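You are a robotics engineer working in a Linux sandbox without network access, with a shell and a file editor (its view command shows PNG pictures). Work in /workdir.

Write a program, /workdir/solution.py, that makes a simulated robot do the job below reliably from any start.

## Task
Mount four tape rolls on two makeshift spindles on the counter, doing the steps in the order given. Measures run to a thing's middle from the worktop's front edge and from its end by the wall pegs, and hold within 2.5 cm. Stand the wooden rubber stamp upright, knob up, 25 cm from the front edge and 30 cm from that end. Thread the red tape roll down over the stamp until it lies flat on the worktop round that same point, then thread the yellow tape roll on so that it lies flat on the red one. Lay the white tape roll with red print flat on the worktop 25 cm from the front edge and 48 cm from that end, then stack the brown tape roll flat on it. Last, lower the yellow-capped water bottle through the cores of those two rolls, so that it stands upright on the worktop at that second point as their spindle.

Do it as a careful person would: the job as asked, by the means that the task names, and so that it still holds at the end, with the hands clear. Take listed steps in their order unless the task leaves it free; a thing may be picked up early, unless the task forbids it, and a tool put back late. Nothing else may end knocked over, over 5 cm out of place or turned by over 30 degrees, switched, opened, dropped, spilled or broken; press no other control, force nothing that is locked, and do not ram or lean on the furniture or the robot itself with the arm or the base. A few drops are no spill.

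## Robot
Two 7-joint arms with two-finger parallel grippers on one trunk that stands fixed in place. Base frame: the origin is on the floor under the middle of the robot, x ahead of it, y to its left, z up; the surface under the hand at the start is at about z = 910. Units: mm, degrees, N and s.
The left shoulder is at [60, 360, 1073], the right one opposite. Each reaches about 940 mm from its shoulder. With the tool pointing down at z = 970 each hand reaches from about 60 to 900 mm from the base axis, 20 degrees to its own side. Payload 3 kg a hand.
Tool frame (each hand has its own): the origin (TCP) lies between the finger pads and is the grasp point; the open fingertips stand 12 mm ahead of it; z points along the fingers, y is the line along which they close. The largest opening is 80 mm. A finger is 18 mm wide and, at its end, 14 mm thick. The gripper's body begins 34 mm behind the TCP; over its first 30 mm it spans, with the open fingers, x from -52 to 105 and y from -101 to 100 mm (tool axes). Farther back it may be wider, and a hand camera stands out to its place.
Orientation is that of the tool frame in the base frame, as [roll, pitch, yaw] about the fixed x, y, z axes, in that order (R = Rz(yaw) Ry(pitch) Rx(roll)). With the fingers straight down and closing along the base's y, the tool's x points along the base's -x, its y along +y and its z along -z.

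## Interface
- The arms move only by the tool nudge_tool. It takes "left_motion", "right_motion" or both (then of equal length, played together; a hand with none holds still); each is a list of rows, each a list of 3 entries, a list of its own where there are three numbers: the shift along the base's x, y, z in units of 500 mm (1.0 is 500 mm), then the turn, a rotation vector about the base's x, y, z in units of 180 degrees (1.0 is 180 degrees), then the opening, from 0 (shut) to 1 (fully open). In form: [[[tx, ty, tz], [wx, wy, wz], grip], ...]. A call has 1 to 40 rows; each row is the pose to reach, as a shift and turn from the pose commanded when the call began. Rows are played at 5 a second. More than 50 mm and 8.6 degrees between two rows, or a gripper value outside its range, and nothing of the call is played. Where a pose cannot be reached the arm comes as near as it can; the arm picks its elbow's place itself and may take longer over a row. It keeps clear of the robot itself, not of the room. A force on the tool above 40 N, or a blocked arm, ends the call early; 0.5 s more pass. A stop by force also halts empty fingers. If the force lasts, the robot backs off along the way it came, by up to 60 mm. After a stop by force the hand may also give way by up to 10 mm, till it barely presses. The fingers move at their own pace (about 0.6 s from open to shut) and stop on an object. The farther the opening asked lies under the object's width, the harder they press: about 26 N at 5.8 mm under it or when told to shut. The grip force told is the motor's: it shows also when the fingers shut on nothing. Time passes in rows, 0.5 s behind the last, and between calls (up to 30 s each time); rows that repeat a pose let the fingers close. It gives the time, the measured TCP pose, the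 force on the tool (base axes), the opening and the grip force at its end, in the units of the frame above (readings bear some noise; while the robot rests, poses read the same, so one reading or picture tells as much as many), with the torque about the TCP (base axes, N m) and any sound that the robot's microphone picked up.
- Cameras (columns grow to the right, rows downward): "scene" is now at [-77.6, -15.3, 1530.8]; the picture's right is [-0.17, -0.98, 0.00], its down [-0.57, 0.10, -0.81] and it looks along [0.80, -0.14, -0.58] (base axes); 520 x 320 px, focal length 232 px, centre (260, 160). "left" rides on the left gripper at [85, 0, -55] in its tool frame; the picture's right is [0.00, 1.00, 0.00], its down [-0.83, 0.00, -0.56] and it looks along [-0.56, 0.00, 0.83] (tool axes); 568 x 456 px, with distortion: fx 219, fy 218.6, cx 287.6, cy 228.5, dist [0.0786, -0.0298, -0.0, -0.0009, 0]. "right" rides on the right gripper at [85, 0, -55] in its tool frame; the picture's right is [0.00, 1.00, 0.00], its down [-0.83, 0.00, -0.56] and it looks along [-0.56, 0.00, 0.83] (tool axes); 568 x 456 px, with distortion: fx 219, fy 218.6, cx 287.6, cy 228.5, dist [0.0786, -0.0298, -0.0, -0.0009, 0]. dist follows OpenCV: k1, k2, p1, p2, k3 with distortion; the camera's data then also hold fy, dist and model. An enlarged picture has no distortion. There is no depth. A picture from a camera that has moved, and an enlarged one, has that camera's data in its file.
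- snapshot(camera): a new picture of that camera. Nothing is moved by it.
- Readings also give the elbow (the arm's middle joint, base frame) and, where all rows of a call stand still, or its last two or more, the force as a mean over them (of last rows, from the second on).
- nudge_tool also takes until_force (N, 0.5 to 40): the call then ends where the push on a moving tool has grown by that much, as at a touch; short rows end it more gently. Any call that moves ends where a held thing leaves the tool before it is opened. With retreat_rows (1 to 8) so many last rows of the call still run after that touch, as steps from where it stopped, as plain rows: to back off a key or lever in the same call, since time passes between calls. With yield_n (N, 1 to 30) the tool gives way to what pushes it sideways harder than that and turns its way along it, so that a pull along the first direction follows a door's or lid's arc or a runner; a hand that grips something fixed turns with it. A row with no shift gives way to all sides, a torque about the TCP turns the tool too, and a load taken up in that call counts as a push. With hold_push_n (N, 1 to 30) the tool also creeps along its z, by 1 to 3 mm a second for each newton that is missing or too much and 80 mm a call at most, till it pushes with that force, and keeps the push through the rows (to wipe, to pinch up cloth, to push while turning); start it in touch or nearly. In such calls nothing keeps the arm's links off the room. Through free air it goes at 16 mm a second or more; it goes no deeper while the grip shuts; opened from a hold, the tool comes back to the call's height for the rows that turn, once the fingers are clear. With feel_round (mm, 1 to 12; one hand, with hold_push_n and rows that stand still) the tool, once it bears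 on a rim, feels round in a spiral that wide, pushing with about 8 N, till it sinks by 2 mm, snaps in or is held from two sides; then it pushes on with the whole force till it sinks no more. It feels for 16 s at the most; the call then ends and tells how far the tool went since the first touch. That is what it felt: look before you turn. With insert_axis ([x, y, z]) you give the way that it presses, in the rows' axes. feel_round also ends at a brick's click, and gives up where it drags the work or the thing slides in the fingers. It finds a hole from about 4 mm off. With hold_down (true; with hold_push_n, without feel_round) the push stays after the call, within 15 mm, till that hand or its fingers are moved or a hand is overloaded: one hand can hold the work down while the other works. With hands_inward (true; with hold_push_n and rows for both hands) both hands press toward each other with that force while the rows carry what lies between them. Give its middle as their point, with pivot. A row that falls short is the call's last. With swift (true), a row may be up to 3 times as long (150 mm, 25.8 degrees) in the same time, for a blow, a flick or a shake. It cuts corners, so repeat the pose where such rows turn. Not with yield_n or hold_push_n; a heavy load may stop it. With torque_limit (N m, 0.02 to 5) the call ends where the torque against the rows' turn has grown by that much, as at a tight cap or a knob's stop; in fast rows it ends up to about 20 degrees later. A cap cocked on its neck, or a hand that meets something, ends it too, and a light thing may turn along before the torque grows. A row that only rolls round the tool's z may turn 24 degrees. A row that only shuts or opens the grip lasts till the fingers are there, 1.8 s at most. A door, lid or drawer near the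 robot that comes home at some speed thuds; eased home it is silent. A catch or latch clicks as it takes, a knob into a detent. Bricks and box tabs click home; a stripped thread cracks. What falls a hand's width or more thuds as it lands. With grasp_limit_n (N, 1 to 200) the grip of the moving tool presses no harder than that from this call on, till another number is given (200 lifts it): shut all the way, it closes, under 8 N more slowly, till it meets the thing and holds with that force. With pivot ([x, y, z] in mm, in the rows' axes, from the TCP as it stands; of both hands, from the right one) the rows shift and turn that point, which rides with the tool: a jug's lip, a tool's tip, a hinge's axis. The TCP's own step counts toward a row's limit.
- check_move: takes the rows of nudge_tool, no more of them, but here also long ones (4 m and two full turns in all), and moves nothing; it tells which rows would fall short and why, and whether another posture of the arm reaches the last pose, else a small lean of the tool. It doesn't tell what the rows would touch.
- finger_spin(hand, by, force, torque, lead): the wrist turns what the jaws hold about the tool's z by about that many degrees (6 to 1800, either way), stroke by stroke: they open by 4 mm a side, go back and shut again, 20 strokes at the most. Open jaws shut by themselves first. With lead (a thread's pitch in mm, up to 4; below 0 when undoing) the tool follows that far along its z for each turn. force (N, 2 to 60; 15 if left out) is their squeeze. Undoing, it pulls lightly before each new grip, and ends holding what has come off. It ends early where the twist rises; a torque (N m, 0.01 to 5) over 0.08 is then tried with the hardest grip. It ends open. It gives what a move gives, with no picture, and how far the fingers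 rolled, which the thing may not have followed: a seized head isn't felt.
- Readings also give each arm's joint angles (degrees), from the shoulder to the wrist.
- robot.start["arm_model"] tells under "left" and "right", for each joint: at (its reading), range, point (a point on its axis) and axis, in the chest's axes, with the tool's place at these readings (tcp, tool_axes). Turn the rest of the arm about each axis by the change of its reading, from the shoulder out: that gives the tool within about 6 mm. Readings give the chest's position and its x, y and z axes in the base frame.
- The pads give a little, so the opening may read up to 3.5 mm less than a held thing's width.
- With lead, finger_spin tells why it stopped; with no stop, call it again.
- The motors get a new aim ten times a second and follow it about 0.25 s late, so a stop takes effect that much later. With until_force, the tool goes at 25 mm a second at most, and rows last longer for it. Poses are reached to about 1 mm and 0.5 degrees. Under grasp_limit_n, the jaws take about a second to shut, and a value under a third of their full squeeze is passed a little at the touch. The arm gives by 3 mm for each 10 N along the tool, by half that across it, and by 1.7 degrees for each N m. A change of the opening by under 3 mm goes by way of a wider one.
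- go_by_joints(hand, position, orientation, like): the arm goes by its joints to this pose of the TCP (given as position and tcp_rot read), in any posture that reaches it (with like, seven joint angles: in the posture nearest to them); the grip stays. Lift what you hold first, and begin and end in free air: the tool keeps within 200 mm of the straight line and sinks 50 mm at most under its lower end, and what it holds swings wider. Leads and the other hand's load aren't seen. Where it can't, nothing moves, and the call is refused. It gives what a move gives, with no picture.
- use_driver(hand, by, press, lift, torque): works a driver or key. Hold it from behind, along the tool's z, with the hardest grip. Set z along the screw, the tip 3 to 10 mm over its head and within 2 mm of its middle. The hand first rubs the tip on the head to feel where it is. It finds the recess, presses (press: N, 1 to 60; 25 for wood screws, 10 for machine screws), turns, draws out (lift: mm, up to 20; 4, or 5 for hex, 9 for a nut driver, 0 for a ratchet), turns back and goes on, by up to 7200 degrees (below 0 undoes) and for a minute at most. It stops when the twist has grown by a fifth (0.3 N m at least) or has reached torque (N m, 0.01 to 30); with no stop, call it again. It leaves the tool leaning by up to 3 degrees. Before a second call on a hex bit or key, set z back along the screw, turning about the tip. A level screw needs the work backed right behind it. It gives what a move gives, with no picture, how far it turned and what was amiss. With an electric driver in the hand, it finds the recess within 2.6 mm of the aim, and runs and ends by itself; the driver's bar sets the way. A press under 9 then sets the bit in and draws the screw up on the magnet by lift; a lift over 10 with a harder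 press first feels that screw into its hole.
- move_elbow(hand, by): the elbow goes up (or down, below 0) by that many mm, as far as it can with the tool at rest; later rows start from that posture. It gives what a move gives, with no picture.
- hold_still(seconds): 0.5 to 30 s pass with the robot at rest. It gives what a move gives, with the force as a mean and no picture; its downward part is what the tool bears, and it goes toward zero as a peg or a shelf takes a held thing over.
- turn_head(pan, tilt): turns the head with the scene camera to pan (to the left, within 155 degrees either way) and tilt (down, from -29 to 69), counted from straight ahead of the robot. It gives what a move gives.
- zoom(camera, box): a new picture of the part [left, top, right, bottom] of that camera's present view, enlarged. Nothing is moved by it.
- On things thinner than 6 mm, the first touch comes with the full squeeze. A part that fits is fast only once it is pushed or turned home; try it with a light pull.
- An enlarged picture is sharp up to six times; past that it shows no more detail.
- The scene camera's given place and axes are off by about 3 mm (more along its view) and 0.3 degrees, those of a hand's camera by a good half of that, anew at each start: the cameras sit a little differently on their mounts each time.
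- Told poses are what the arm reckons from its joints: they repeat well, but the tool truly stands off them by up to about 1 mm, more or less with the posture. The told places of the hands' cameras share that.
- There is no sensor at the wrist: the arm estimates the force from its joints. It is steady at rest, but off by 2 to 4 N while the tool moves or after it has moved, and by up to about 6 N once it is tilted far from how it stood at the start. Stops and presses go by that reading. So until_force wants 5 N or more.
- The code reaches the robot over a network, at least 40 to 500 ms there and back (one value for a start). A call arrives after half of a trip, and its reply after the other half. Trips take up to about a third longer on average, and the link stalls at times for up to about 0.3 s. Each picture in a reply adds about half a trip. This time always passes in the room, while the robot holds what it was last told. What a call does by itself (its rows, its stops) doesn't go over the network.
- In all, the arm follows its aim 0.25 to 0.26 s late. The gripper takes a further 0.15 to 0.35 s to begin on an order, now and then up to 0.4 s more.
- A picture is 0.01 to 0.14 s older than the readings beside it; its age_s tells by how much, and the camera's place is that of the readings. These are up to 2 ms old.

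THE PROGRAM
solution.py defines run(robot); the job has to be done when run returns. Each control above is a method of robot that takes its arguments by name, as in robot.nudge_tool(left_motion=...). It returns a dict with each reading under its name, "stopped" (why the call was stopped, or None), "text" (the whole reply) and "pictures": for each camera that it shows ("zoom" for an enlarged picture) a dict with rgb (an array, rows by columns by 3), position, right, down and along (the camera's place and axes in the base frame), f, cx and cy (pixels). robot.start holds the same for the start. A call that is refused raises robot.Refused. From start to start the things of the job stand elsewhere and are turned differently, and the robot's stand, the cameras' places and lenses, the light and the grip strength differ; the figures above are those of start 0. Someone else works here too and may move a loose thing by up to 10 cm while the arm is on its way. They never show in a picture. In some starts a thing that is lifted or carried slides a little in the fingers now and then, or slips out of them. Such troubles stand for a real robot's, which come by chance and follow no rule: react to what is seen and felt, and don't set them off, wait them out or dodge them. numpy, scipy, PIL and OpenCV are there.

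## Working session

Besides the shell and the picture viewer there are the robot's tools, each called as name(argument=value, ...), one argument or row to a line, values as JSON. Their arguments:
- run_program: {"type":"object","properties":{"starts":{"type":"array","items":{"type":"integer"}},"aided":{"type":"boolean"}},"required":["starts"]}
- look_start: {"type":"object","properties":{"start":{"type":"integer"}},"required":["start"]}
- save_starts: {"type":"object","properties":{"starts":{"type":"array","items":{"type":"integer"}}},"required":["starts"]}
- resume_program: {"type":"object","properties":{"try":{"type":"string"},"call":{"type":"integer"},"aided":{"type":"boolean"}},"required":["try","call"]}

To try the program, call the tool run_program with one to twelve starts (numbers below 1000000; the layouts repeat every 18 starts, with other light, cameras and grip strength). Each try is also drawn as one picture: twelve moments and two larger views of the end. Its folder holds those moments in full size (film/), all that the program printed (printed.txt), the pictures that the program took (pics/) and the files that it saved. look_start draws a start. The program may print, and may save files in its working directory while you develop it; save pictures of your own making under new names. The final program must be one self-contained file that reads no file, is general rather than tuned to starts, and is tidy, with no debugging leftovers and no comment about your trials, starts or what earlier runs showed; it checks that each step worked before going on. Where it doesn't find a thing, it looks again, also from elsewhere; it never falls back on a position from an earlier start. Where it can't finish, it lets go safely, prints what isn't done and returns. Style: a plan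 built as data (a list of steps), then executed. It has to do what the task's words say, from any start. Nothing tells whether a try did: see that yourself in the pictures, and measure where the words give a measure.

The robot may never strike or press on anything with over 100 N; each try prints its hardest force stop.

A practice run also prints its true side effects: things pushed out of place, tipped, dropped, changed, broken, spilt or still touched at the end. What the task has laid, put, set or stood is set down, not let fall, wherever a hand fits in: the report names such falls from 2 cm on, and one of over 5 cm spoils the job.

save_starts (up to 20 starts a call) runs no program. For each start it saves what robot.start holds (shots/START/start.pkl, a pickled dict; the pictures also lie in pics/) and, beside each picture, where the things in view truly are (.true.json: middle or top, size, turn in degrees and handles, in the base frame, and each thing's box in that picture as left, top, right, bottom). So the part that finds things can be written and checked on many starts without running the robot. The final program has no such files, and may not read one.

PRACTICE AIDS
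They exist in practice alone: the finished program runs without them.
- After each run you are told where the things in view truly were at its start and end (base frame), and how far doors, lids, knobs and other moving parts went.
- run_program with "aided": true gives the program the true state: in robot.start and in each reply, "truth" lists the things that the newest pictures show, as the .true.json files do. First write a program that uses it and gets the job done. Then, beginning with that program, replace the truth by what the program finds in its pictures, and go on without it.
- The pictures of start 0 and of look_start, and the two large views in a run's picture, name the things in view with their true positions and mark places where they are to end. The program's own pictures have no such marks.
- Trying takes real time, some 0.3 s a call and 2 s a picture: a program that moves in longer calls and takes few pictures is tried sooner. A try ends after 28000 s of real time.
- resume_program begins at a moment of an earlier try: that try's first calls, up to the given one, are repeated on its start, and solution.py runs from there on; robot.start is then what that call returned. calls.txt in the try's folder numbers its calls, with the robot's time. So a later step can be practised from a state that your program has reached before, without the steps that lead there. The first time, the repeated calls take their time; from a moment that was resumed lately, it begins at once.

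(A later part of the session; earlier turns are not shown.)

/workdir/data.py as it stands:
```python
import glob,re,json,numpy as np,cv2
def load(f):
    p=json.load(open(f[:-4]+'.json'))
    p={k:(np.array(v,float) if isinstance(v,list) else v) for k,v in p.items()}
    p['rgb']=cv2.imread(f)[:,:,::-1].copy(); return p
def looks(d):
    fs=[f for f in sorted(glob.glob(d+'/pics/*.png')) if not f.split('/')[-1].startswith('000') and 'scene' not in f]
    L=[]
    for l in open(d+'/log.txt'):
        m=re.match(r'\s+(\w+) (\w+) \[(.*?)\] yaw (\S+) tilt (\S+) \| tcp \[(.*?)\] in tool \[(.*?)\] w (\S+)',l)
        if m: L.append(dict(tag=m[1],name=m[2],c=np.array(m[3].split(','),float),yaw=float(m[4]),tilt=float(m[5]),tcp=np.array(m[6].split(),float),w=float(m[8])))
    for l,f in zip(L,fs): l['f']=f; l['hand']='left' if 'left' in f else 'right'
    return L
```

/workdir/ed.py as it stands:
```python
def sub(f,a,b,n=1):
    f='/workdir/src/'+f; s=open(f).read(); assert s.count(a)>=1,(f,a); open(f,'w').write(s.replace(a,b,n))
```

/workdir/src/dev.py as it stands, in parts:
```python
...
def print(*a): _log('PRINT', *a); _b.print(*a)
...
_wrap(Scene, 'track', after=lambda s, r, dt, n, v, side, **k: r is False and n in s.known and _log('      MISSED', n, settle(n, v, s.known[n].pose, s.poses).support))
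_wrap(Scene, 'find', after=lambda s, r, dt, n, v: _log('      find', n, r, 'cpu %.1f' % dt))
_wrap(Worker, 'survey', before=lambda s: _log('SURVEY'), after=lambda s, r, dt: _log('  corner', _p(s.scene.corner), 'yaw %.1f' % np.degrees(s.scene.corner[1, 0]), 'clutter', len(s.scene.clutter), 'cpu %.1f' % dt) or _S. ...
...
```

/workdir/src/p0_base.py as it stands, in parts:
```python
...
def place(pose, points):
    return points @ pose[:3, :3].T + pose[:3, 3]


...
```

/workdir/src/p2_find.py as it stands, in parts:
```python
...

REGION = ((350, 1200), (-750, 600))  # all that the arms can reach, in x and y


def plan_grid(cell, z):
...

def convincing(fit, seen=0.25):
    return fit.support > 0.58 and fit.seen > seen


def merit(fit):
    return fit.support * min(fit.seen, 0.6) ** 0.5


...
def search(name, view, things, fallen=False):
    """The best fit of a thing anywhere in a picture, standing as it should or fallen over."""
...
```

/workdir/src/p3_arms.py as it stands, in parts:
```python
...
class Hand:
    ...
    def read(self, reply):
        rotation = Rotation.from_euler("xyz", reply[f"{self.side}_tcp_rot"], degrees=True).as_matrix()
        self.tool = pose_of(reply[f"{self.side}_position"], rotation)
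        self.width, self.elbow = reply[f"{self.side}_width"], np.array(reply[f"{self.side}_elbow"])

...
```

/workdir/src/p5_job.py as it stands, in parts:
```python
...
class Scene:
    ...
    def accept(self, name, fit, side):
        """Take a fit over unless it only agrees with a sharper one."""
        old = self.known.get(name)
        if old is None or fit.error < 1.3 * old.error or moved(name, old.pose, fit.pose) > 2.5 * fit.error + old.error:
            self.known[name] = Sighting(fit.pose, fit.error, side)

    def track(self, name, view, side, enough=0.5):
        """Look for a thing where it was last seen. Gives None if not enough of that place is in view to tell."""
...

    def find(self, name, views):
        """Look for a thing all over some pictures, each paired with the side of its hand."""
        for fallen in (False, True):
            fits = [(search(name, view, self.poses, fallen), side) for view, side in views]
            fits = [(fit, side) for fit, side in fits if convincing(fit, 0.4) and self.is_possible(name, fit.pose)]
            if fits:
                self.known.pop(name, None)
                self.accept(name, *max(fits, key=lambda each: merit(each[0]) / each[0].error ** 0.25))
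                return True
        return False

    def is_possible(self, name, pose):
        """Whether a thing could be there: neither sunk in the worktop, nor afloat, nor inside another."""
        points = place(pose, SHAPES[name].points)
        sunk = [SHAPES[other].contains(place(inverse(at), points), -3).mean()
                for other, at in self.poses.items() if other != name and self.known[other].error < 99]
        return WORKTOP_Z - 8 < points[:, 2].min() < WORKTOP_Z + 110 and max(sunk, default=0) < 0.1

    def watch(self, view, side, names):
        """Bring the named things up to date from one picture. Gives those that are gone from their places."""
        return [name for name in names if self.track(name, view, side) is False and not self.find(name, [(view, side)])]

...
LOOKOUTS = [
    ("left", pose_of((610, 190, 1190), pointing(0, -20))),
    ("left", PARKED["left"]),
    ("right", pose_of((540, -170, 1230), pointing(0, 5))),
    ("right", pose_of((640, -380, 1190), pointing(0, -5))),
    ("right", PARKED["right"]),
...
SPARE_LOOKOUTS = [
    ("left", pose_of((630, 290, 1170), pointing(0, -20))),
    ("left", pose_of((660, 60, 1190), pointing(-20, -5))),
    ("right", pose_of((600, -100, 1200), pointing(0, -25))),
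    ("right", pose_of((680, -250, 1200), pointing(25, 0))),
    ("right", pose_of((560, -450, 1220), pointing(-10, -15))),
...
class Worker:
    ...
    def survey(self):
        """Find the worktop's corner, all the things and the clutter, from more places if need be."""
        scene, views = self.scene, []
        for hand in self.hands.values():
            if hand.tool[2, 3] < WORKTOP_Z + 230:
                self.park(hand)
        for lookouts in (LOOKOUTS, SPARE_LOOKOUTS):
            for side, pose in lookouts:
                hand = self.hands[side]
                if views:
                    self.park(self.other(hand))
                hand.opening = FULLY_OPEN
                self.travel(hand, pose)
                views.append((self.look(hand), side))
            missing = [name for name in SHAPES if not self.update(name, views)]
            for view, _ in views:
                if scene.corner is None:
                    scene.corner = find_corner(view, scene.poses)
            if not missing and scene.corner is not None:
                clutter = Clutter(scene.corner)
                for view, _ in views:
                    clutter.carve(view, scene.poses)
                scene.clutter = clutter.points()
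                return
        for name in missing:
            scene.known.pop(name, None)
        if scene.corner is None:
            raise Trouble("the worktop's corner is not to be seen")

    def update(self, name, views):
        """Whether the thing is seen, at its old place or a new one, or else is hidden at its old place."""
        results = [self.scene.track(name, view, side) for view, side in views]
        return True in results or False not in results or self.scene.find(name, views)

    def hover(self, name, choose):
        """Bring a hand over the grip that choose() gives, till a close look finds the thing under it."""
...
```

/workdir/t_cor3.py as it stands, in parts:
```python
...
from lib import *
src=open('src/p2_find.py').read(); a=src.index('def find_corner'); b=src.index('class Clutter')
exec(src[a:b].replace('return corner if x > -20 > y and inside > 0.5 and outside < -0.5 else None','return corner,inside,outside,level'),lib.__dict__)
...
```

```bash
cd /workdir && sed -n 170,250p runs/025_start5/log.txt | grep -v " mv " | cut -c1-200; cat rv.py; cat lib.py
```

```text
 94  127.2    look right
 94  127.2       held brown tcp in thing [-32.5  29.2  35.7] [ 772.2 -375.3  942. ] t0.2 sup 0.79 ERR [ 0.2 -1.3  1. ] truetilt 0
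 96  130.3 FAULT drop ['drop', 'brown', '0.7', '70', '0']
100  135.5   route 2 cpu 0.1
103  138.9    look right
103  138.9       held brown tcp in thing [-41.6  17.3  56.1] [ 730.4 -173.   966.4] t9.7 sup 0.94 ERR [-0.1 -1.2  1. ] truetilt 10
104  138.9    look left
104  138.9       MISSED white 0.23943661971830985
104  138.9 PRINT Trouble: things have moved while the brown was on its way.
104  138.9  free_hands
104  138.9  put_aside
104  138.9   route 2 cpu 0.5
107  145.8    look right
107  145.8       held brown tcp in thing [-44.1   4.1  56.7] [ 784.4 -381.3  941.9] t0.3 sup 0.94 ERR [ 0.3 -0.2  0.9] truetilt 0
107  145.8  lower
111  150.4    look right
111  150.4       held brown tcp in thing [-44.6   1.7  56.3] [ 785.3 -382.7  910.9] t0.6 sup 0.91 ERR [ 0.1 -0.5  0.9] truetilt 0
111  150.4  let_go
114  154.1    look right
114  154.1 BACK [([727.0, 2.0, 949.0], 0, -180.0)]
115  154.1    look right
115  154.1       saw brown [ 784.9 -383.4  910.3] t0.0 sup 0.97 seen 1.00 err 0.9 ERR [-0.2 -1.4  0.3] truetilt 0
115  154.1       MISSED white 0.23770491803278687
115  154.1       saw white [ 908.5 -245.9  910. ] t0.0 sup 0.60 seen 0.45 err 3.0 ERR [123.5 136.1   0. ] truetilt 0
115  154.1       find white True cpu 0.2
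117  156.3    look right
117  156.3 BACK [([727.0, 2.0, 949.0], 0, -180.0)]
117  156.3 SURVEY
121  164.2    look left
123  167.3    look left
125  170.0    look right
127  172.5    look right
129  174.9    look right
129  174.9       (saw) brown [ 785.6 -384.1  910.1] t0.0 sup 0.99 seen 1.00 err 1.9 ERR [ 0.6 -2.1  0.1] truetilt 0
129  174.9       saw bottle [ 836.1 -210.4  909.8] t0.0 sup 0.96 seen 1.00 err 3.4 ERR [ 2.1 -1.4 -0.2] truetilt 0
129  174.9   corner [479. 298. 910.] t0.0 yaw 0.0 clutter 6079 cpu 1.0
129  174.9 STEP white
129  174.9  clear_away white
129  174.9 PRINT Trouble: no hand can get at the white.
129  174.9  free_hands
129  174.9 SURVEY
131  178.8    look left
133  181.8    look left
135  184.5    look right
137  187.0    look right
139  189.5    look right
139  189.5       (saw) brown [ 785.6 -384.2  910.1] t0.0 sup 0.99 seen 1.00 err 1.9 ERR [ 0.6 -2.2  0.1] truetilt 0
139  189.5       saw bottle [ 836.8 -210.3  909.7] t0.0 sup 0.96 seen 1.00 err 3.4 ERR [ 2.8 -1.3 -0.3] truetilt 0
139  189.5   corner [479. 298. 910.] t0.0 yaw 0.0 clutter 6029 cpu 0.9
139  189.5 STEP white
from lib import *
import data
def views(d):
    D=pickle.load(open(d+'/views.pkl','rb')); return D
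def getview(d,n):
    V=views(d)['views']; i=[v['n'] for v in V].index(n); r=V[i]
    fs=[f for f in sorted(glob.glob(d+'/pics/*.png'),key=lambda f:int(f.split('/')[-1].split('_')[0])) if '/000_' not in f]
    f=fs[i+len(fs)-len(V)] if len(fs)>=len(V) else fs[i]
    v=View(data.load(f),r['white'],r['shift']); v.clear=np.unpackbits(r['clear'])[:v.clear.size].reshape(v.clear.shape); return v,r
def cmap(d):
    D=views(d); im=np.zeros((850,1350,3),np.uint8)
    for p in D['clutter'][np.argsort(D['clutter'][:,2])]:
        u,w=int(600-p[1]),int(1200-p[0]); cv2.rectangle(im,(u-6,w-6),(u+6,w+6),cv2.applyColorMap(np.uint8([[(p[2]-910)*1.5]]),cv2.COLORMAP_JET)[0,0].tolist(),-1)
    for n,p in D['views'][5]['poses'].items(): cv2.circle(im,(int(600-p[1,3]),int(1200-p[0,3])),int(SHAPES[n].radius),(255,255,255),2)
    return cv2.resize(im,None,fx=.5,fy=.5,interpolation=cv2.INTER_AREA)
if __name__=='__main__':
    d=sys.argv[1]; ims=[]
    for n in map(int,sys.argv[2:]):
        v,r=getview(d,n); im=draw(v,list(r['poses'].items()),1); im[v.clear==0]=(im[v.clear==0]*.75).astype(np.uint8); cv2.putText(im,str(n),(5,20),0,.6,(0,255,255),2); ims.append(im)
    grid(ims,min(3,len(ims)))
import glob,pickle,json,numpy as np,cv2,sys,time
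exec(''.join(open(f).read() for f in sorted(glob.glob('/workdir/src/p[0-9]_*.py'))),globals())
np.set_printoptions(precision=2,suppress=True,linewidth=200)
def tool_of(r,h): return pose_of(r[h+'_position'],Rotation.from_euler('xyz',r[h+'_tcp_rot'],degrees=True).as_matrix())
def start(s): return pickle.load(open(f'/workdir/shots/{s}/start.pkl','rb'))
def sview(s,h):
    st=start(s); p=st['pictures'][h]; wp=white_point(p)
    if h=='scene': return View(p,wp)
    T=tool_of(st,h); o=camera_offset(View(p,wp),T,st[h+'_width']); v=View(p,wp,T[:3,:3]@o); v.clear=v.without([place(T,box_corners(b)) for b in [*finger_boxes(80),[(-23,23),(-104,104),(-60,-34)]]]); return v
def truth(s):
    T={}
    for c in('scene','left','right'):
        th=json.load(open(f'/workdir/shots/{s}/pics/000_{c}.true.json'))['things']
        r=[t for t in th if t['name']=='tape roll']
        if len(r)==4:
            for n,t in zip(['red','yellow','white','brown'],r): T[n]=pose_of(t['centre'][:2]+[910])
        for t in th:
            if t['name']=='rubber stamp': T['stamp']=pose_of(t['centre'][:2]+[910],turn('Z',t['yaw']))
            if t['name']=='water bottle' and t['centre'][2]<1100: T['bottle']=pose_of(t['centre'][:2]+[910])
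            if 'worktop' in t['name']: T['corner']=np.array([t['top'][0]-308,t['top'][1]+1100])
    return T
def draw(view,items,sc=2,crop=None):
    im=np.clip(view.rgb*140,0,255).astype(np.uint8)[:,:,::-1]; im=cv2.resize(im,None,fx=sc,fy=sc,interpolation=cv2.INTER_CUBIC); U=[]
    for n,p in items:
        e=edges_of(n,view,p); P=place(p,e[:,:3]); ok=view.shows(P); uv=(view.project(P)+.5)*sc-.5; U.append(uv)
        for u,o in zip(uv,ok): cv2.circle(im,(int(round(u[0])),int(round(u[1]))),1 if sc>1 else 0,(0,255,0) if o else (255,0,0),-1)
    if crop:
        U=np.vstack(U); c=(U.max(0)+U.min(0))/2; im=cv2.getRectSubPix(im,crop,tuple(map(float,c.round()+.5)))
    return im
def grid(ims,n,f='pics/o.png'):
    ims=list(ims)
    while len(ims)%n: ims.append(ims[0]*0)
    cv2.imwrite(f,np.vstack([np.hstack(ims[i:i+n]) for i in range(0,len(ims),n)]))
```

```bash
cd /workdir && cat src/p1_vision.py
```

```text
# ------------------------------------------------------------------------------------ pictures


class View:
    """A picture freed of colour cast and lens distortion, with its camera's place."""

    def __init__(self, picture, white=1.0, shift=(0, 0, 0)):
        self.axes = unit(np.array([picture[key] for key in ("right", "down", "along")], float))
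        self.position = np.asarray(picture["position"], float) + shift
        self.focal = float(picture["f"])
        self.centre = np.array([picture["cx"], picture["cy"]], float) - 0.5
        self.rgb = (picture["rgb"] / np.asarray(white)).astype(np.float32)
        self.clear = np.ones(self.rgb.shape[:2], np.uint8)  # where nothing is known to be in the way
        if picture.get("dist") is not None:
            ideal = np.array([[self.focal, 0, self.centre[0]], [0, self.focal, self.centre[1]], [0, 0, 1]])
            lens = ideal.copy()
            lens[1, 1] = picture.get("fy") or self.focal
            maps = cv2.initUndistortRectifyMap(lens, np.asarray(picture["dist"], float), None, ideal,
                                               self.clear.shape[::-1], cv2.CV_32FC1)
            self.rgb = cv2.remap(self.rgb, *maps, cv2.INTER_CUBIC, borderMode=cv2.BORDER_REPLICATE).clip(0)
            self.clear = cv2.remap(self.clear, *maps, cv2.INTER_NEAREST)
        self.clear = cv2.erode(self.clear, np.ones((5, 5)), borderValue=0)
        logs = np.log(cv2.GaussianBlur(self.rgb, (0, 0), 0.8) + 0.04)
        warm, yellow = logs[..., 0] - logs[..., 1], logs[..., 1] - logs[..., 2]
        self.hue, self.saturation = np.degrees(np.arctan2(yellow, warm)), np.hypot(warm, yellow)

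    def depth(self, points):
        return (points - self.position) @ self.axes[2]

    def project(self, points):
        local = (points - self.position) @ self.axes.T
        return (local[..., :2] / np.maximum(local[..., 2:], 1.0) * self.focal + self.centre).clip(-9000, 9000)

    def at_height(self, pixel, z):
        ray = np.r_[(pixel - self.centre) / self.focal, 1] @ self.axes
        return self.position + ray * (z - self.position[2]) / min(ray[2], -0.02)

    def shows(self, points, things=None):
        """Which of the points lie in the clear part of the picture and behind none of the things."""
        seen = (self.depth(points) > 20) & (pick(self.clear, self.project(points)) > 0)
        for name, pose in (things or {}).items():
            local, eye = (place(inverse(pose), each) for each in (points, self.position))
            rays = local[:, None] + np.arange(5, 260, 5)[:, None] * unit(eye - local)[:, None]
            seen &= ~SHAPES[name].contains(rays, 2.0).any(1)
        return seen

    def without(self, parts):
        """The clear part of the picture, less what these convex parts cover."""
        clear = self.clear.copy()
        for part in parts:
            if self.depth(part).max() > 20:
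                corners = cv2.convexHull(self.project(part).round().astype(np.int32))
                cv2.fillConvexPoly(clear, corners, 0)
                cv2.polylines(clear, [corners], True, 0, 5)
        return clear

    def coloured(self, hue):
        least, most, saturation = hue
        return ((self.hue - least) % 360 < most - least) & (self.saturation > saturation)


def pick(image, pixels):
    """The image's values at the nearest pixels, taking its border for what lies outside."""
    columns, rows = np.moveaxis(np.rint(pixels).astype(int), -1, 0)
    return image[rows.clip(0, image.shape[0] - 1), columns.clip(0, image.shape[1] - 1)]


def sample(image, pixels):
    return cv2.remap(image, pixels.astype(np.float32), None, cv2.INTER_LINEAR, borderMode=cv2.BORDER_REPLICATE)


def white_point(picture):
    """The colour of mid grey in a picture of a mostly grey room."""
    pixels = picture["rgb"].reshape(-1, 3).astype(float)
    pixels = pixels[(pixels.min(1) > 30) & (pixels.max(1) < 245)]
    cast = np.median(pixels / pixels.mean(1, keepdims=True), axis=0)
    return cast * np.median(pixels.mean(1))


# ------------------------------------------------------------------- fitting outlines to edges


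def outward(corners):
    sides = np.roll(corners, -1, 0) - corners
    return unit(np.c_[sides[:, 1], -sides[:, 0]])


def silhouette(view, pose, parts, tint, spacing):
    """Edge points (place in the thing, outward normal in the picture, tint) round convex parts."""
    pixels = [view.project(place(pose, part)) for part in parts]
    orders = [cv2.convexHull(each.astype(np.float32), returnPoints=False)[:, 0] for each in pixels]
    hulls = [each[order] for each, order in zip(pixels, orders)]
    rows = []
    for part, order, hull in zip(parts, orders, hulls):
        loop = part[np.r_[order, order[0]]]
        run = np.r_[0, np.cumsum(np.linalg.norm(np.diff(loop, axis=0), axis=1) + 1e-6)]
        marks = np.arange(spacing / 2, run[-1], spacing)
        points = np.stack([np.interp(marks, run, column) for column in loop.T], 1)
        normals = outward(hull)[np.searchsorted(run, marks) - 1]
        free = np.ones(len(points), bool)
        for other in hulls:
            if other is not hull:
                sides = outward(other)
                free &= (view.project(place(pose, points)) @ sides.T - (other * sides).sum(1)).max(1) > 1.5
        rows.append(np.c_[points, normals, np.tile(tint, (len(points), 1))][free])
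    return np.vstack(rows)


def line_edge(view, pose, points, along, across, tint):
    """Edge points of a line on a surface; the tint falls in the direction `across`."""
    here, ahead, aside = (view.project(place(pose, points + step)) for step in (0, along, across))
    normals = unit((ahead - here) @ [[0, -1], [1, 0]])
    normals *= np.sign(((aside - here) * normals).sum(1, keepdims=True))
    return np.c_[points, normals, np.tile(tint, (len(points), 1))]


def edges_of(name, view, pose):
    """The edges that a thing at this pose shows to the camera."""
    shape, eye = SHAPES[name], place(inverse(pose), view.position)
    radial = ring(1, 0, 72)
    along = np.cross(UP, radial)
    rows = [silhouette(view, pose, shape.tinted, shape.tint, 4.0 if shape.kind == "roll" else 2.5)]
    if shape.kind == "roll" and not -5 < eye[2] < ROLL_HEIGHT + 5:
        face = UP * ROLL_HEIGHT * (eye[2] > 0)
        rows.append(line_edge(view, pose, CORE_RADIUS * radial + face, along, -radial, LIGHT))
        if name != "white":
            rows.append(line_edge(view, pose, TAPE_RADIUS * radial + face, along, radial, LIGHT - shape.tint / 2))
    if shape.kind == "bottle":
        points = LABEL_RADIUS * radial + LABEL_TOP * UP
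        rows.append(line_edge(view, pose, points, along, UP, LIGHT)[(unit(eye - points) * radial).sum(1) > 0.1])
    return np.vstack(rows)


def seek_edges(view, pixels, normals, tints, reach):
    """Offset along each normal, within `reach` pixels, of the best fall in tint, and its contrast."""
    half = int(min(2 * reach.max(), 24)) + 1
    step = np.maximum(reach / half, 0.5)
    offsets = np.arange(-half - 5, half + 6) * step[:, None]
    tangents = normals @ [[0, -1], [1, 0]]
    line = pixels[:, None] + offsets[..., None] * normals[:, None]
    colours = sum(sample(view.rgb, line + side * tangents[:, None]) for side in (-1.2, 0, 1.2)) / 3
    value = np.einsum("nkc,nc->nk", colours, tints)
    fall = -ndimage.gaussian_filter1d(value, 1.6, axis=1, order=1, mode="nearest") * 4
    fall /= colours.mean((1, 2))[:, None] + 0.15
    peak = (fall >= np.roll(fall, 1, 1)) & (fall > np.roll(fall, -1, 1)) & (np.abs(offsets) <= reach[:, None])
    merit = np.where(peak, np.minimum(fall, 0.25 + fall / 10) * (1 - 0.6 * (offsets / reach[:, None]) ** 2), -1)
    rows, best = np.arange(len(pixels)), merit[:, 1:-1].argmax(1) + 1
    before, top, after = (fall[rows, best + k] for k in (-1, 0, 1))
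    between = np.clip((before - after) / (2 * np.minimum(before - 2 * top + after, -1e-9)), -0.5, 0.5)
    return offsets[rows, best] + between * step, np.where(peak[rows, best], top, 0)


@dataclass
class Fit:
    pose: np.ndarray
    support: float = 0.0  # share of the edges in view that were found where they should be
    seen: float = 0.0     # share of the thing's edges that were in view
    grain: float = 99.0   # size of a pixel at the thing
    error: float = 99.0   # about how far off it may be: more from afar, and at a slant


LOOSE = (30, 30, 30, 20, 20, 20)     # how far a fit may shift along and turn about x, y and z
RESTING = (30, 30, .2, .05, .05, 20)
FIXED = (.05,) * 6
FINE, COARSE = (8, 5, 3, 2, 1.5, 1.2), (20, 14, 10, 6, 4, 2.5, 1.5, 1.2)


def fit_outline(outline, view, others, pose, middle, slack, reaches):
    """Move a pose until the edges outline(pose) lie on the picture's, where the other things let them show."""
    moved = np.zeros(6)
    prior = np.diag(1 / np.square(slack, dtype=float))
    for reach in reaches:
        pivot, every = place(pose, middle), outline(pose)
        edges = every[view.shows(place(pose, every[:, :3]), others)]
        if len(edges) < 12:
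            return Fit(pose)
        points, normals = place(pose, edges[:, :3]), edges[:, 3:5]
        pixels = view.project(points)
        push = np.stack([((view.project(points + axis / 10) - pixels) * normals).sum(1) * 10
                         for axis in np.eye(3)], 1)
        scale = np.linalg.norm(push, axis=1) + 1e-6
        offset, contrast = seek_edges(view, pixels, normals, edges[:, 5:], np.maximum(reach * scale, 2.0))
        slope = np.c_[push, np.radians(np.cross(points - pivot, push))] / scale[:, None]
        miss, grain = offset / scale, np.maximum(0.7 / scale, 0.45)
        trust = np.clip((contrast - 0.02) / 0.08, 0, 1) / grain ** 2
        change = np.zeros(6)
        for width in np.geomspace(reach, reach / 4, 5):
            weight = trust / (1 + ((miss - slope @ change) / np.maximum(width, grain)) ** 2) ** 2
            change = np.linalg.solve(slope.T * weight @ slope + prior, slope.T * weight @ miss - prior @ moved)
        moved += change
        rotation = Rotation.from_rotvec(change[3:], degrees=True).as_matrix()
        pose = pose_of(pivot + change[:3] - rotation @ pivot, rotation) @ pose
    support = np.mean((np.abs(miss - slope @ change) < 1.8 * grain) & (contrast > 0.04))
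    seen, sight = len(edges) / len(every), pivot - view.position
    return Fit(pose, support, seen, np.median(1 / scale), sight @ sight / 250 / max(-sight[2], 30) / np.sqrt(seen))


PAD_BACK, PAD_TOP = 9.55, -5.0  # the black pad's rear edge from its face, and its top from the TCP


def camera_offset(view, tool, opening):
    """How far a hand's camera sits off its told place, in tool axes, judged by the black pads."""
    def pad_edges(pose):
        rows = []
        for side in (1, -1):
            y = side * (opening / 2 + PAD_BACK)
            upright, inward = np.linspace((9, y, PAD_TOP + 1), (9, y, 7), 14), np.array([0, -side, 0])
            rows.append(line_edge(view, pose, upright, UP, inward, LIGHT))
            across = np.linspace((7, y, PAD_TOP), (-6, y, PAD_TOP), 14)
            rows.append(line_edge(view, pose, across, np.array([1, 0, 0]), UP, LIGHT))
        return np.vstack(rows)

    fit = fit_outline(pad_edges, view, {}, tool, np.zeros(3), (5, 5, 5, .01, .01, .01), (6, 4, 2, 1, 1))
    return -place(inverse(tool), fit.pose[:3, 3]) * (fit.support > 0.7)
```

```bash
cd /workdir && python3 rv.py runs/025_start5 115 121 123 125 127 129
```

```text
(no output)
```

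View /workdir/pics/o.png

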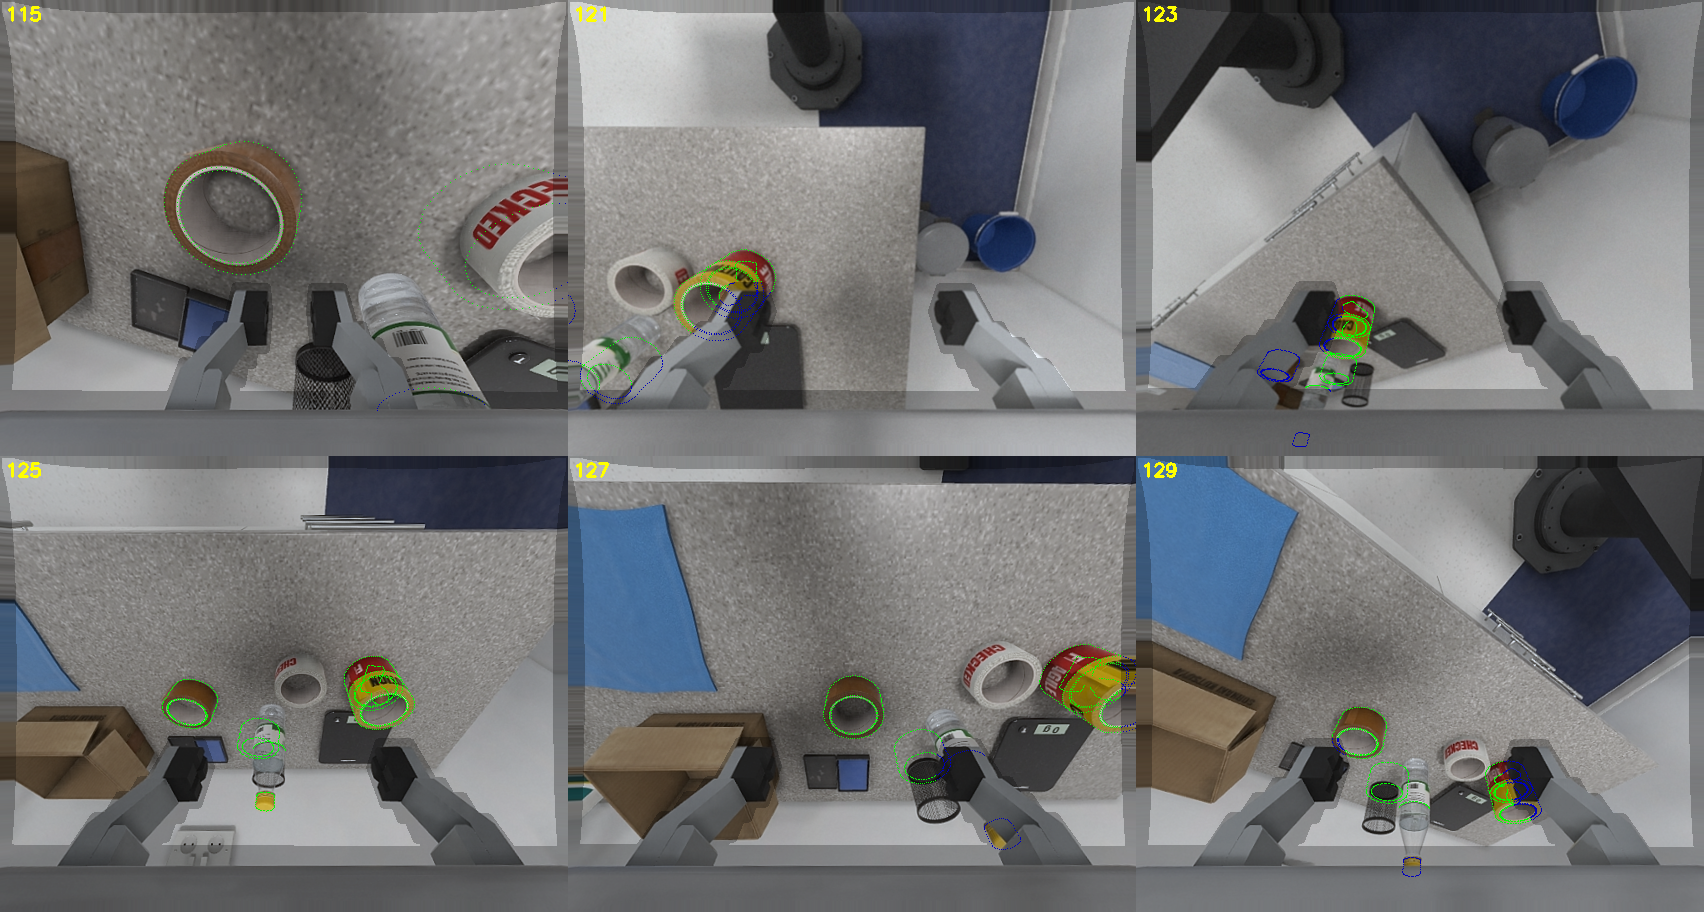

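```bash
cd /workdir && cat > t_fs.py <<'E'
import glob,re,collections
R=collections.defaultdict(list)
for f in sorted(glob.glob('runs/*/log.txt')):
    L=open(f).read().split('\n')
    for i,l in enumerate(L):
        m=re.search(r'find (\w+) True',l)
        if m and i:
            k=re.search(r'saw (\w+) \[(.*?)\] t([\d.]+) sup ([\d.]+) seen ([\d.]+) err ([\d.]+)(?: ERR \[(.*?)\])?',L[i-1])
            if k and int(f[5:8])>=12:
                e=max(abs(float(x)) for x in k[7].split()) if k[7] else -1
                R[m[1]].append((float(k[4]),float(k[5]),float(k[3]),round(e),f[5:-8],int(l[:3])))
for n,v in R.items():
    print(n,len(v)); 
    for r in sorted(v)[:7]: print('   ',r)
E
python3 t_fs.py
```

```text
red 60
    (0.86, 1.0, 0.0, 1, '015_start28', 11)
    (0.94, 1.0, 0.0, 1, '013_start8', 11)
    (0.94, 1.0, 0.0, 1, '015_start22', 11)
    (0.94, 1.0, 0.0, 2, '025_start8', 11)
    (0.95, 1.0, 0.0, 1, '023_start8', 11)
    (0.96, 1.0, 0.0, 0, '015_start27', 11)
    (0.97, 0.67, 0.0, 1, '016_start5', 29)
yellow 59
    (0.81, 1.0, 0.0, 0, '015_start28', 11)
    (0.85, 1.0, 0.0, 3, '023_start8', 11)
    (0.87, 1.0, 0.0, 2, '013_start8', 11)
    (0.87, 1.0, 0.0, 2, '025_start8', 11)
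    (0.88, 1.0, 0.0, 1, '015_start27', 11)
    (0.91, 1.0, 0.0, 2, '015_start22', 11)
    (0.92, 1.0, 0.0, 1, '014_start17', 11)
brown 59
    (0.72, 1.0, 90.0, 1, '016_start5', 123)
    (0.8, 1.0, 0.0, 2, '015_start27', 11)
    (0.83, 1.0, 0.0, 1, '014_start16', 11)
    (0.86, 1.0, 0.0, 2, '015_start23', 11)
    (0.88, 1.0, 0.0, 0, '015_start21', 11)
    (0.88, 1.0, 0.0, 1, '014_start15', 11)
    (0.89, 1.0, 0.0, 0, '014_start17', 11)
white 63
    (0.6, 0.45, 0.0, 136, '025_start5', 115)
    (0.91, 0.94, 0.0, 1, '025_start8', 113)
    (0.94, 1.0, 0.0, 0, '023_start6', 11)
    (0.94, 1.0, 0.0, 1, '016_start5', 123)
    (0.94, 1.0, 0.0, 1, '025_start7', 124)
    (0.95, 1.0, 0.0, 0, '014_start17', 11)
    (0.96, 1.0, 0.0, 0, '014_start14', 11)
stamp 91
    (0.66, 1.0, 0.0, 17, '022_start4', 35)
    (0.67, 1.0, 0.0, 17, '023_start4', 35)
    (0.68, 1.0, 0.0, 17, '024_start4', 36)
    (0.79, 1.0, 90.0, 0, '021_start2', 23)
    (0.82, 1.0, 90.0, 1, '022_start4', 72)
    (0.84, 1.0, 0.0, 2, '016_start6', 13)
    (0.85, 1.0, 0.0, 0, '013_start12', 11)
bottle 61
    (0.81, 1.0, 0.0, 2, '015_start27', 11)
    (0.81, 1.0, 0.0, 4, '015_start22', 11)
    (0.85, 1.0, 0.0, 0, '025_start6', 11)
    (0.86, 1.0, 0.0, 1, '014_start17', 11)
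    (0.86, 1.0, 0.0, 3, '013_start11', 11)
    (0.87, 1.0, 0.0, 1, '019_start4', 11)
    (0.87, 1.0, 0.0, 1, '023_start6', 11)
```

```bash
cd /workdir && python3 - <<'E'
from ed import sub
sub('p5_job.py','''    def find(self, name, views):
        """Look for a thing all over some pictures, each paired with the side of its hand."""
        for fallen in (False, True):
            fits = [(search(name, view, self.poses, fallen), side) for view, side in views]
            fits = [(fit, side) for fit, side in fits if convincing(fit, 0.4) and self.is_possible(name, fit.pose)]
            if fits:
                self.known.pop(name, None)
                self.accept(name, *max(fits, key=lambda each: merit(each[0]) / each[0].error ** 0.25))
                return True
        return False
''','''    def find(self, name, views, least=SURE):
        """Look for a thing all over some pictures, each paired with the side of its hand."""
        fits = []
        for fallen in (False, True):
            if all(fit.support < SURE for fit, _ in fits):
                found = [(search(name, view, self.poses, fallen), side) for view, side in views]
                fits += [(fit, side) for fit, side in found
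                         if fit.support > least and fit.seen > 0.4 and self.is_possible(name, fit.pose)]
        if fits:
            self.known.pop(name, None)
            self.accept(name, *max(fits, key=lambda each: merit(each[0]) / each[0].error ** 0.25))
        return bool(fits)
''')
sub('p5_job.py','''        for lookouts in (LOOKOUTS, SPARE_LOOKOUTS):''','''        for lookouts, least in ((LOOKOUTS, SURE), (SPARE_LOOKOUTS, LIKELY)):''')
sub('p5_job.py','''if not self.update(name, views)]''','''if not scene.update(name, views, least)]''')
sub('p5_job.py','''    def update(self, name, views):
        """Whether the thing is seen, at its old place or a new one, or else is hidden at its old place."""
        results = [self.scene.track(name, view, side) for view, side in views]
        return True in results or False not in results or self.scene.find(name, views)

''','')
sub('p5_job.py','''    def watch(self, view, side, names):''','''    def update(self, name, views, least):
        """Whether the thing is seen, at its old place or a new one, or else is hidden at its old place."""
        results = [self.track(name, view, side) for view, side in views]
        return True in results or False not in results or self.find(name, views, least)

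    def watch(self, view, side, names):''')
sub('p2_find.py','''def convincing(fit, seen=0.25):
    return fit.support > 0.58 and fit.seen > seen''','''def convincing(fit):
    return fit.support > LIKELY and fit.seen > 0.25''')
sub('p2_find.py','''REGION = ((350, 1200), (-750, 600))  # all that the arms can reach, in x and y
''','''REGION = ((350, 1200), (-750, 600))  # all that the arms can reach, in x and y
LIKELY, SURE = 0.58, 0.7             # support that a fit needs where a thing is expected, and elsewhere
''')
E
grep -n "convincing" src/*.py | cut -c1-140; sed -i "s/_wrap(Scene, 'find', after=lambda s, r, dt, n, v:/_wrap(Scene, 'find', after=lambda s, r, dt, n, v, *a:/" src/dev.py
for s in 7 3; do grep -E "FAULT|PRINT|truetilt [4-9][0-9]|clear_away|lay_down" runs/025_start$s/log.txt | cut -c1-170; echo; done
```

```text
src/p2_find.py:51:def convincing(fit):
src/p5_job.py:32:        if convincing(fit):
src/p5_job.py:236:        if convincing(fit) and fit.support > as_before.support + doubt:
  0    0.0 FAULTS [['drop', 'white', '0.3', '25', '55'], ['fool', 'bottle', '-70', '-60']]
 20   34.3 PRINT Trouble: the stamp slipped from the fingers.
105  158.0 FAULT drop ['drop', 'white', '0.3', '25', '55']
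110  165.0 PRINT Trouble: the white slipped from the fingers.
161  233.0 FAULT ['fool', 'bottle', '-70', '-60']
195  283.4 PRINT All steps are done.

  0    0.0 FAULTS [['drop', 'bottle', '0.3', '114', '0']]
120  208.0 FAULT drop ['drop', 'bottle', '0.3', '114', '0']
125  217.2 PRINT Trouble: the bottle slipped from the fingers.
168  299.2 PRINT All steps are done.
```

```bash
cd /workdir && head -1 runs/016_start5/log.txt; cat src/lay.py; cat build.py; python3 mkfault.py 5=drop:brown:0.7:70:0 3=drop:bottle:-0.3:6:-30 7=drop:white:0.1:8:72 9=drop:bottle:0.1:6:30 && python3 build.py dev fault && python3 -c "import solution"
```

```text
  0    0.0 FAULTS [['drop', 'brown', '0.7', '70', '0'], ['fool', 'red', '60', '-70']]

def _lay(w,x,y,yaw,tilt,pickyaw,side='right'):
    sc=w.scene; h=w.hands[side]; w.inspect('stamp',h); p=sc.known['stamp'].pose
    T=pose_of(p[:3,3]+UP*58,pointing(pickyaw,44)); h.opening=60; h.move(shifted(h.tool,UP*30)); h.move(backed(T,70)); h.move(T,10,8); h.set_opening(22)
    seat=inverse(h.tool)@p; h.move(shifted(h.tool,UP*50))
    T=pose_of((0,0,0),pointing(yaw,44-tilt)); P=place(T@seat,SHAPES['stamp'].points)
    T[:3,3]=[*(np.array([x,y])-P.mean(0)[:2]),910+5-P[:,2].min()]
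    for _ in range(20):
        if min(spare_reach(side,shifted(T,UP*45)),spare_reach(side,T))<8: T=shifted(T,[-8,0,0])
    h.move(shifted(T,UP*45)); h.move(T); h.set_opening(75); h.move(within_reach(side,shifted(h.tool,UP*80-[30,0,0]),8)); _log('LAID'); return h
import glob,sys
s=''.join(open(f).read() for f in sorted(glob.glob('/workdir/src/p[0-9]_*.py')))
for a in sys.argv[1:]: s+=open(f'/workdir/src/{a}.py').read()
open('/workdir/solution.py','w').write(s); compile(s,'solution.py','exec'); print(s.count('\n'),'lines')
1537 lines
```

run_program(
  starts=[5,3,7,9],
  aided=true,
)

```text
start 5: the program ran to its end; ended at 297 s after 202 calls; force stops 0; side effects: none; picture: runs/026_start5/film.png
truly, at the start (base frame, mm): rubber stamp middle [571.0, 20.0, 949.0], turned -180.0 degrees; service counter worktop top [788.0, -800.0, 910.0], turned -90.0 degrees; tape roll middle [607.0, 194.0, 935.0], turned -95.0 degrees; tape roll middle [787.0, 183.0, 935.0], turned 176.0 degrees; tape roll middle [610.0, -326.0, 935.0], turned -95.0 degrees; tape roll middle [773.0, -373.0, 935.0], turned -164.0 degrees; water bottle middle [834.0, -209.0, 1016.0], turned -170.0 degrees; lid middle [834.0, -209.0, 1120.0], turned -170.0 degrees
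truly, at the end (base frame, mm): service counter worktop top [788.0, -800.0, 910.0], turned -90.0 degrees; tape roll middle [730.0, -3.0, 935.0], turned -102.0 degrees; tape roll middle [729.0, -2.0, 985.0], turned 150.0 degrees; tape roll middle [729.0, -181.0, 935.0], turned -88.0 degrees; tape roll middle [729.0, -181.0, 985.0], turned -165.0 degrees; water bottle middle [730.0, -183.0, 1016.0], turned -162.0 degrees; lid middle [730.0, -183.0, 1120.0], turned -162.0 degrees
truly, parts that move: kitchen scale tare button slides from 0 (shut) to 2 (open) mm: -0 at the start, -0 to -0 on the way, -0 at the end; socket switch turns from -7 (shut) to 7 (open) degrees: -7 at the start, -7 to -7 on the way, -7 at the end; second socket switch turns from -7 (shut) to 7 (open) degrees: 7 at the start, 7 to 7 on the way, 7 at the end; top left service counter drawer slides from 0 (shut) to 475 (open) mm: 0 at the start, 0 to 0 on the way, 0 at the end; second left service counter drawer slides from 0 (shut) to 475 (open) mm: 0 at the start, 0 to 0 on the way, 0 at the end
Trouble: things have moved while the brown was on its way.
All steps are done.

start 3: the program ran to its end; ended at 306 s after 167 calls; force stops 0; side effects: none; picture: runs/026_start3/film.png
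truly, at the start (base frame, mm): rubber stamp middle [704.0, -161.0, 949.0], turned -180.0 degrees; service counter worktop top [788.0, -800.0, 910.0], turned -90.0 degrees; tape roll middle [669.0, 146.0, 935.0], turned 137.0 degrees; tape roll middle [803.0, 150.0, 935.0], turned 180.0 degrees; tape roll middle [695.0, -333.0, 935.0], turned -22.0 degrees; tape roll middle [833.0, -367.0, 935.0], turned 180.0 degrees; water bottle middle [861.0, -268.0, 1016.0], turned 3.0 degrees; lid middle [861.0, -268.0, 1120.0], turned 3.0 degrees; kitchen scale tare button middle [895.0, -75.0, 929.0], slid to -0.0 (shut 0.0, open 2.0); top left service counter drawer middle [725.0, -29.0, 778.0], slid to 0.0 (shut 0.0, open 475.0); kitchen scale middle [981.0, -20.0, 919.0], turned -90.0 degrees
truly, at the end (base frame, mm): service counter worktop top [788.0, -800.0, 910.0], turned -90.0 degrees; tape roll middle [728.0, -2.0, 935.0], turned 129.0 degrees; tape roll middle [729.0, -1.0, 985.0], turned -174.0 degrees; tape roll middle [727.0, -181.0, 935.0], turned -3.0 degrees; tape roll middle [727.0, -180.0, 985.0], turned 137.0 degrees; water bottle middle [727.0, -181.0, 1016.0], turned 19.0 degrees; lid middle [727.0, -181.0, 1120.0], turned 19.0 degrees
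truly, parts that move: kitchen scale tare button slides from 0 (shut) to 2 (open) mm: -0 at the start, -0 to -0 on the way, -0 at the end; top left service counter drawer slides from 0 (shut) to 475 (open) mm: 0 at the start, 0 to 0 on the way, 0 at the end; socket switch turns from -7 (shut) to 7 (open) degrees: -7 at the start, -7 to -7 on the way, -7 at the end; second socket switch turns from -7 (shut) to 7 (open) degrees: 7 at the start, 7 to 7 on the way, 7 at the end; second left service counter drawer slides from 0 (shut) to 475 (open) mm: 0 at the start, 0 to 0 on the way, 0 at the end
Trouble: the right arm fell short of its aim.
All steps are done.

start 7: the program ran to its end; ended at 247 s after 167 calls; force stops 1, the hardest at 40 N; side effects: none; picture: runs/026_start7/film.png
truly, at the start (base frame, mm): rubber stamp middle [646.0, -92.0, 949.0], turned -180.0 degrees; service counter worktop top [788.0, -750.0, 910.0], turned -90.0 degrees; tape roll middle [601.0, 170.0, 935.0], turned -175.0 degrees; tape roll middle [750.0, 166.0, 935.0], turned 180.0 degrees; tape roll middle [570.0, -264.0, 935.0], turned 38.0 degrees; tape roll middle [746.0, -334.0, 935.0], turned 87.0 degrees; water bottle middle [875.0, -173.0, 1016.0], turned 150.0 degrees; lid middle [875.0, -173.0, 1120.0], turned 150.0 degrees
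truly, at the end (base frame, mm): service counter worktop top [788.0, -750.0, 910.0], turned -90.0 degrees; tape roll middle [727.0, 51.0, 935.0], turned -174.0 degrees; tape roll middle [727.0, 51.0, 985.0], turned -163.0 degrees; tape roll middle [727.0, -129.0, 935.0], turned 47.0 degrees; tape roll middle [726.0, -129.0, 985.0], turned 107.0 degrees; water bottle middle [724.0, -130.0, 1016.0], turned 168.0 degrees; lid middle [724.0, -130.0, 1120.0], turned 168.0 degrees; microfibre cloth middle [629.0, -702.0, 913.0], its own corners [[501.0, -561.0, 913.0], [488.0, -820.0, 913.0], [750.0, -837.0, 913.0], [763.0, -577.0, 913.0]], 100% lying open
truly, parts that move: kitchen scale tare button slides from 0 (shut) to 2 (open) mm: -0 at the start, -0 to -0 on the way, -0 at the end; second socket switch turns from -7 (shut) to 7 (open) degrees: 7 at the start, 7 to 7 on the way, 7 at the end; socket switch turns from -7 (shut) to 7 (open) degrees: -7 at the start, -7 to -7 on the way, -7 at the end; top left service counter drawer slides from 0 (shut) to 475 (open) mm: 0 at the start, 0 to 0 on the way, 0 at the end; second left service counter drawer slides from 0 (shut) to 475 (open) mm: 0 at the start, 0 to 0 on the way, 0 at the end
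Trouble: the right arm was stopped in row 15 (right hand): the force on the tool passed its limit at 40 N (the readings are from after the stop); the commanded pose is now the measured one.
All steps are done.

start 9: the program ran to its end; ended at 205 s after 141 calls; force stops 0; side effects: bottle tipped; picture: runs/026_start9/film.png
truly, at the start (base frame, mm): rubber stamp middle [687.0, -95.0, 949.0], turned -180.0 degrees; service counter worktop top [788.0, -750.0, 910.0], turned -90.0 degrees; tape roll middle [594.0, 260.0, 935.0], turned 123.0 degrees; tape roll middle [742.0, 225.0, 935.0], turned 74.0 degrees; tape roll middle [630.0, -207.0, 935.0], turned -3.0 degrees; tape roll middle [754.0, -272.0, 935.0], turned 85.0 degrees; water bottle middle [830.0, -158.0, 1016.0], turned -180.0 degrees; lid middle [830.0, -158.0, 1120.0], turned -180.0 degrees; kitchen scale tare button middle [842.0, 17.0, 929.0], slid to -0.0 (shut 0.0, open 2.0)
truly, at the end (base frame, mm): rubber stamp middle [729.0, 50.0, 949.0], turned 179.0 degrees; tape roll middle [729.0, 47.0, 935.0], turned 110.0 degrees; tape roll middle [728.0, 47.0, 985.0], turned 72.0 degrees; tape roll middle [728.0, -133.0, 935.0], turned 84.0 degrees; tape roll middle [723.0, -132.0, 985.0], turned 58.0 degrees; water bottle middle [743.0, -250.0, 942.0], turned 129.0 degrees; lid middle [662.0, -314.0, 942.0], turned 129.0 degrees
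truly, parts that move: kitchen scale tare button slides from 0 (shut) to 2 (open) mm: -0 at the start, -0 to -0 on the way, -0 at the end; second socket switch turns from -7 (shut) to 7 (open) degrees: 7 at the start, 7 to 7 on the way, 7 at the end; top left service counter drawer slides from 0 (shut) to 475 (open) mm: 0 at the start, 0 to 0 on the way, 0 at the end; second left service counter drawer slides from 0 (shut) to 475 (open) mm: 0 at the start, 0 to 0 on the way, 0 at the end; socket switch turns from -7 (shut) to 7 (open) degrees: -7 at the start, -7 to -7 on the way, -7 at the end
Trouble: the right hand has no free way.
Trouble: the right hand has no free way.
Trouble: the right hand has no free way.
Trouble: the right hand has no free way.
Trouble: the right hand has no free way.
Trouble: the right hand has no free way.
Trouble: the right hand has no free way.
Trouble: the right hand has no free way.
Trouble: the right hand has no free way.
Trouble: the right hand has no free way.
Trouble: the right hand has no free way.
Trouble: the right hand has no free way.
Not done: lower the bottle through both cores.
```

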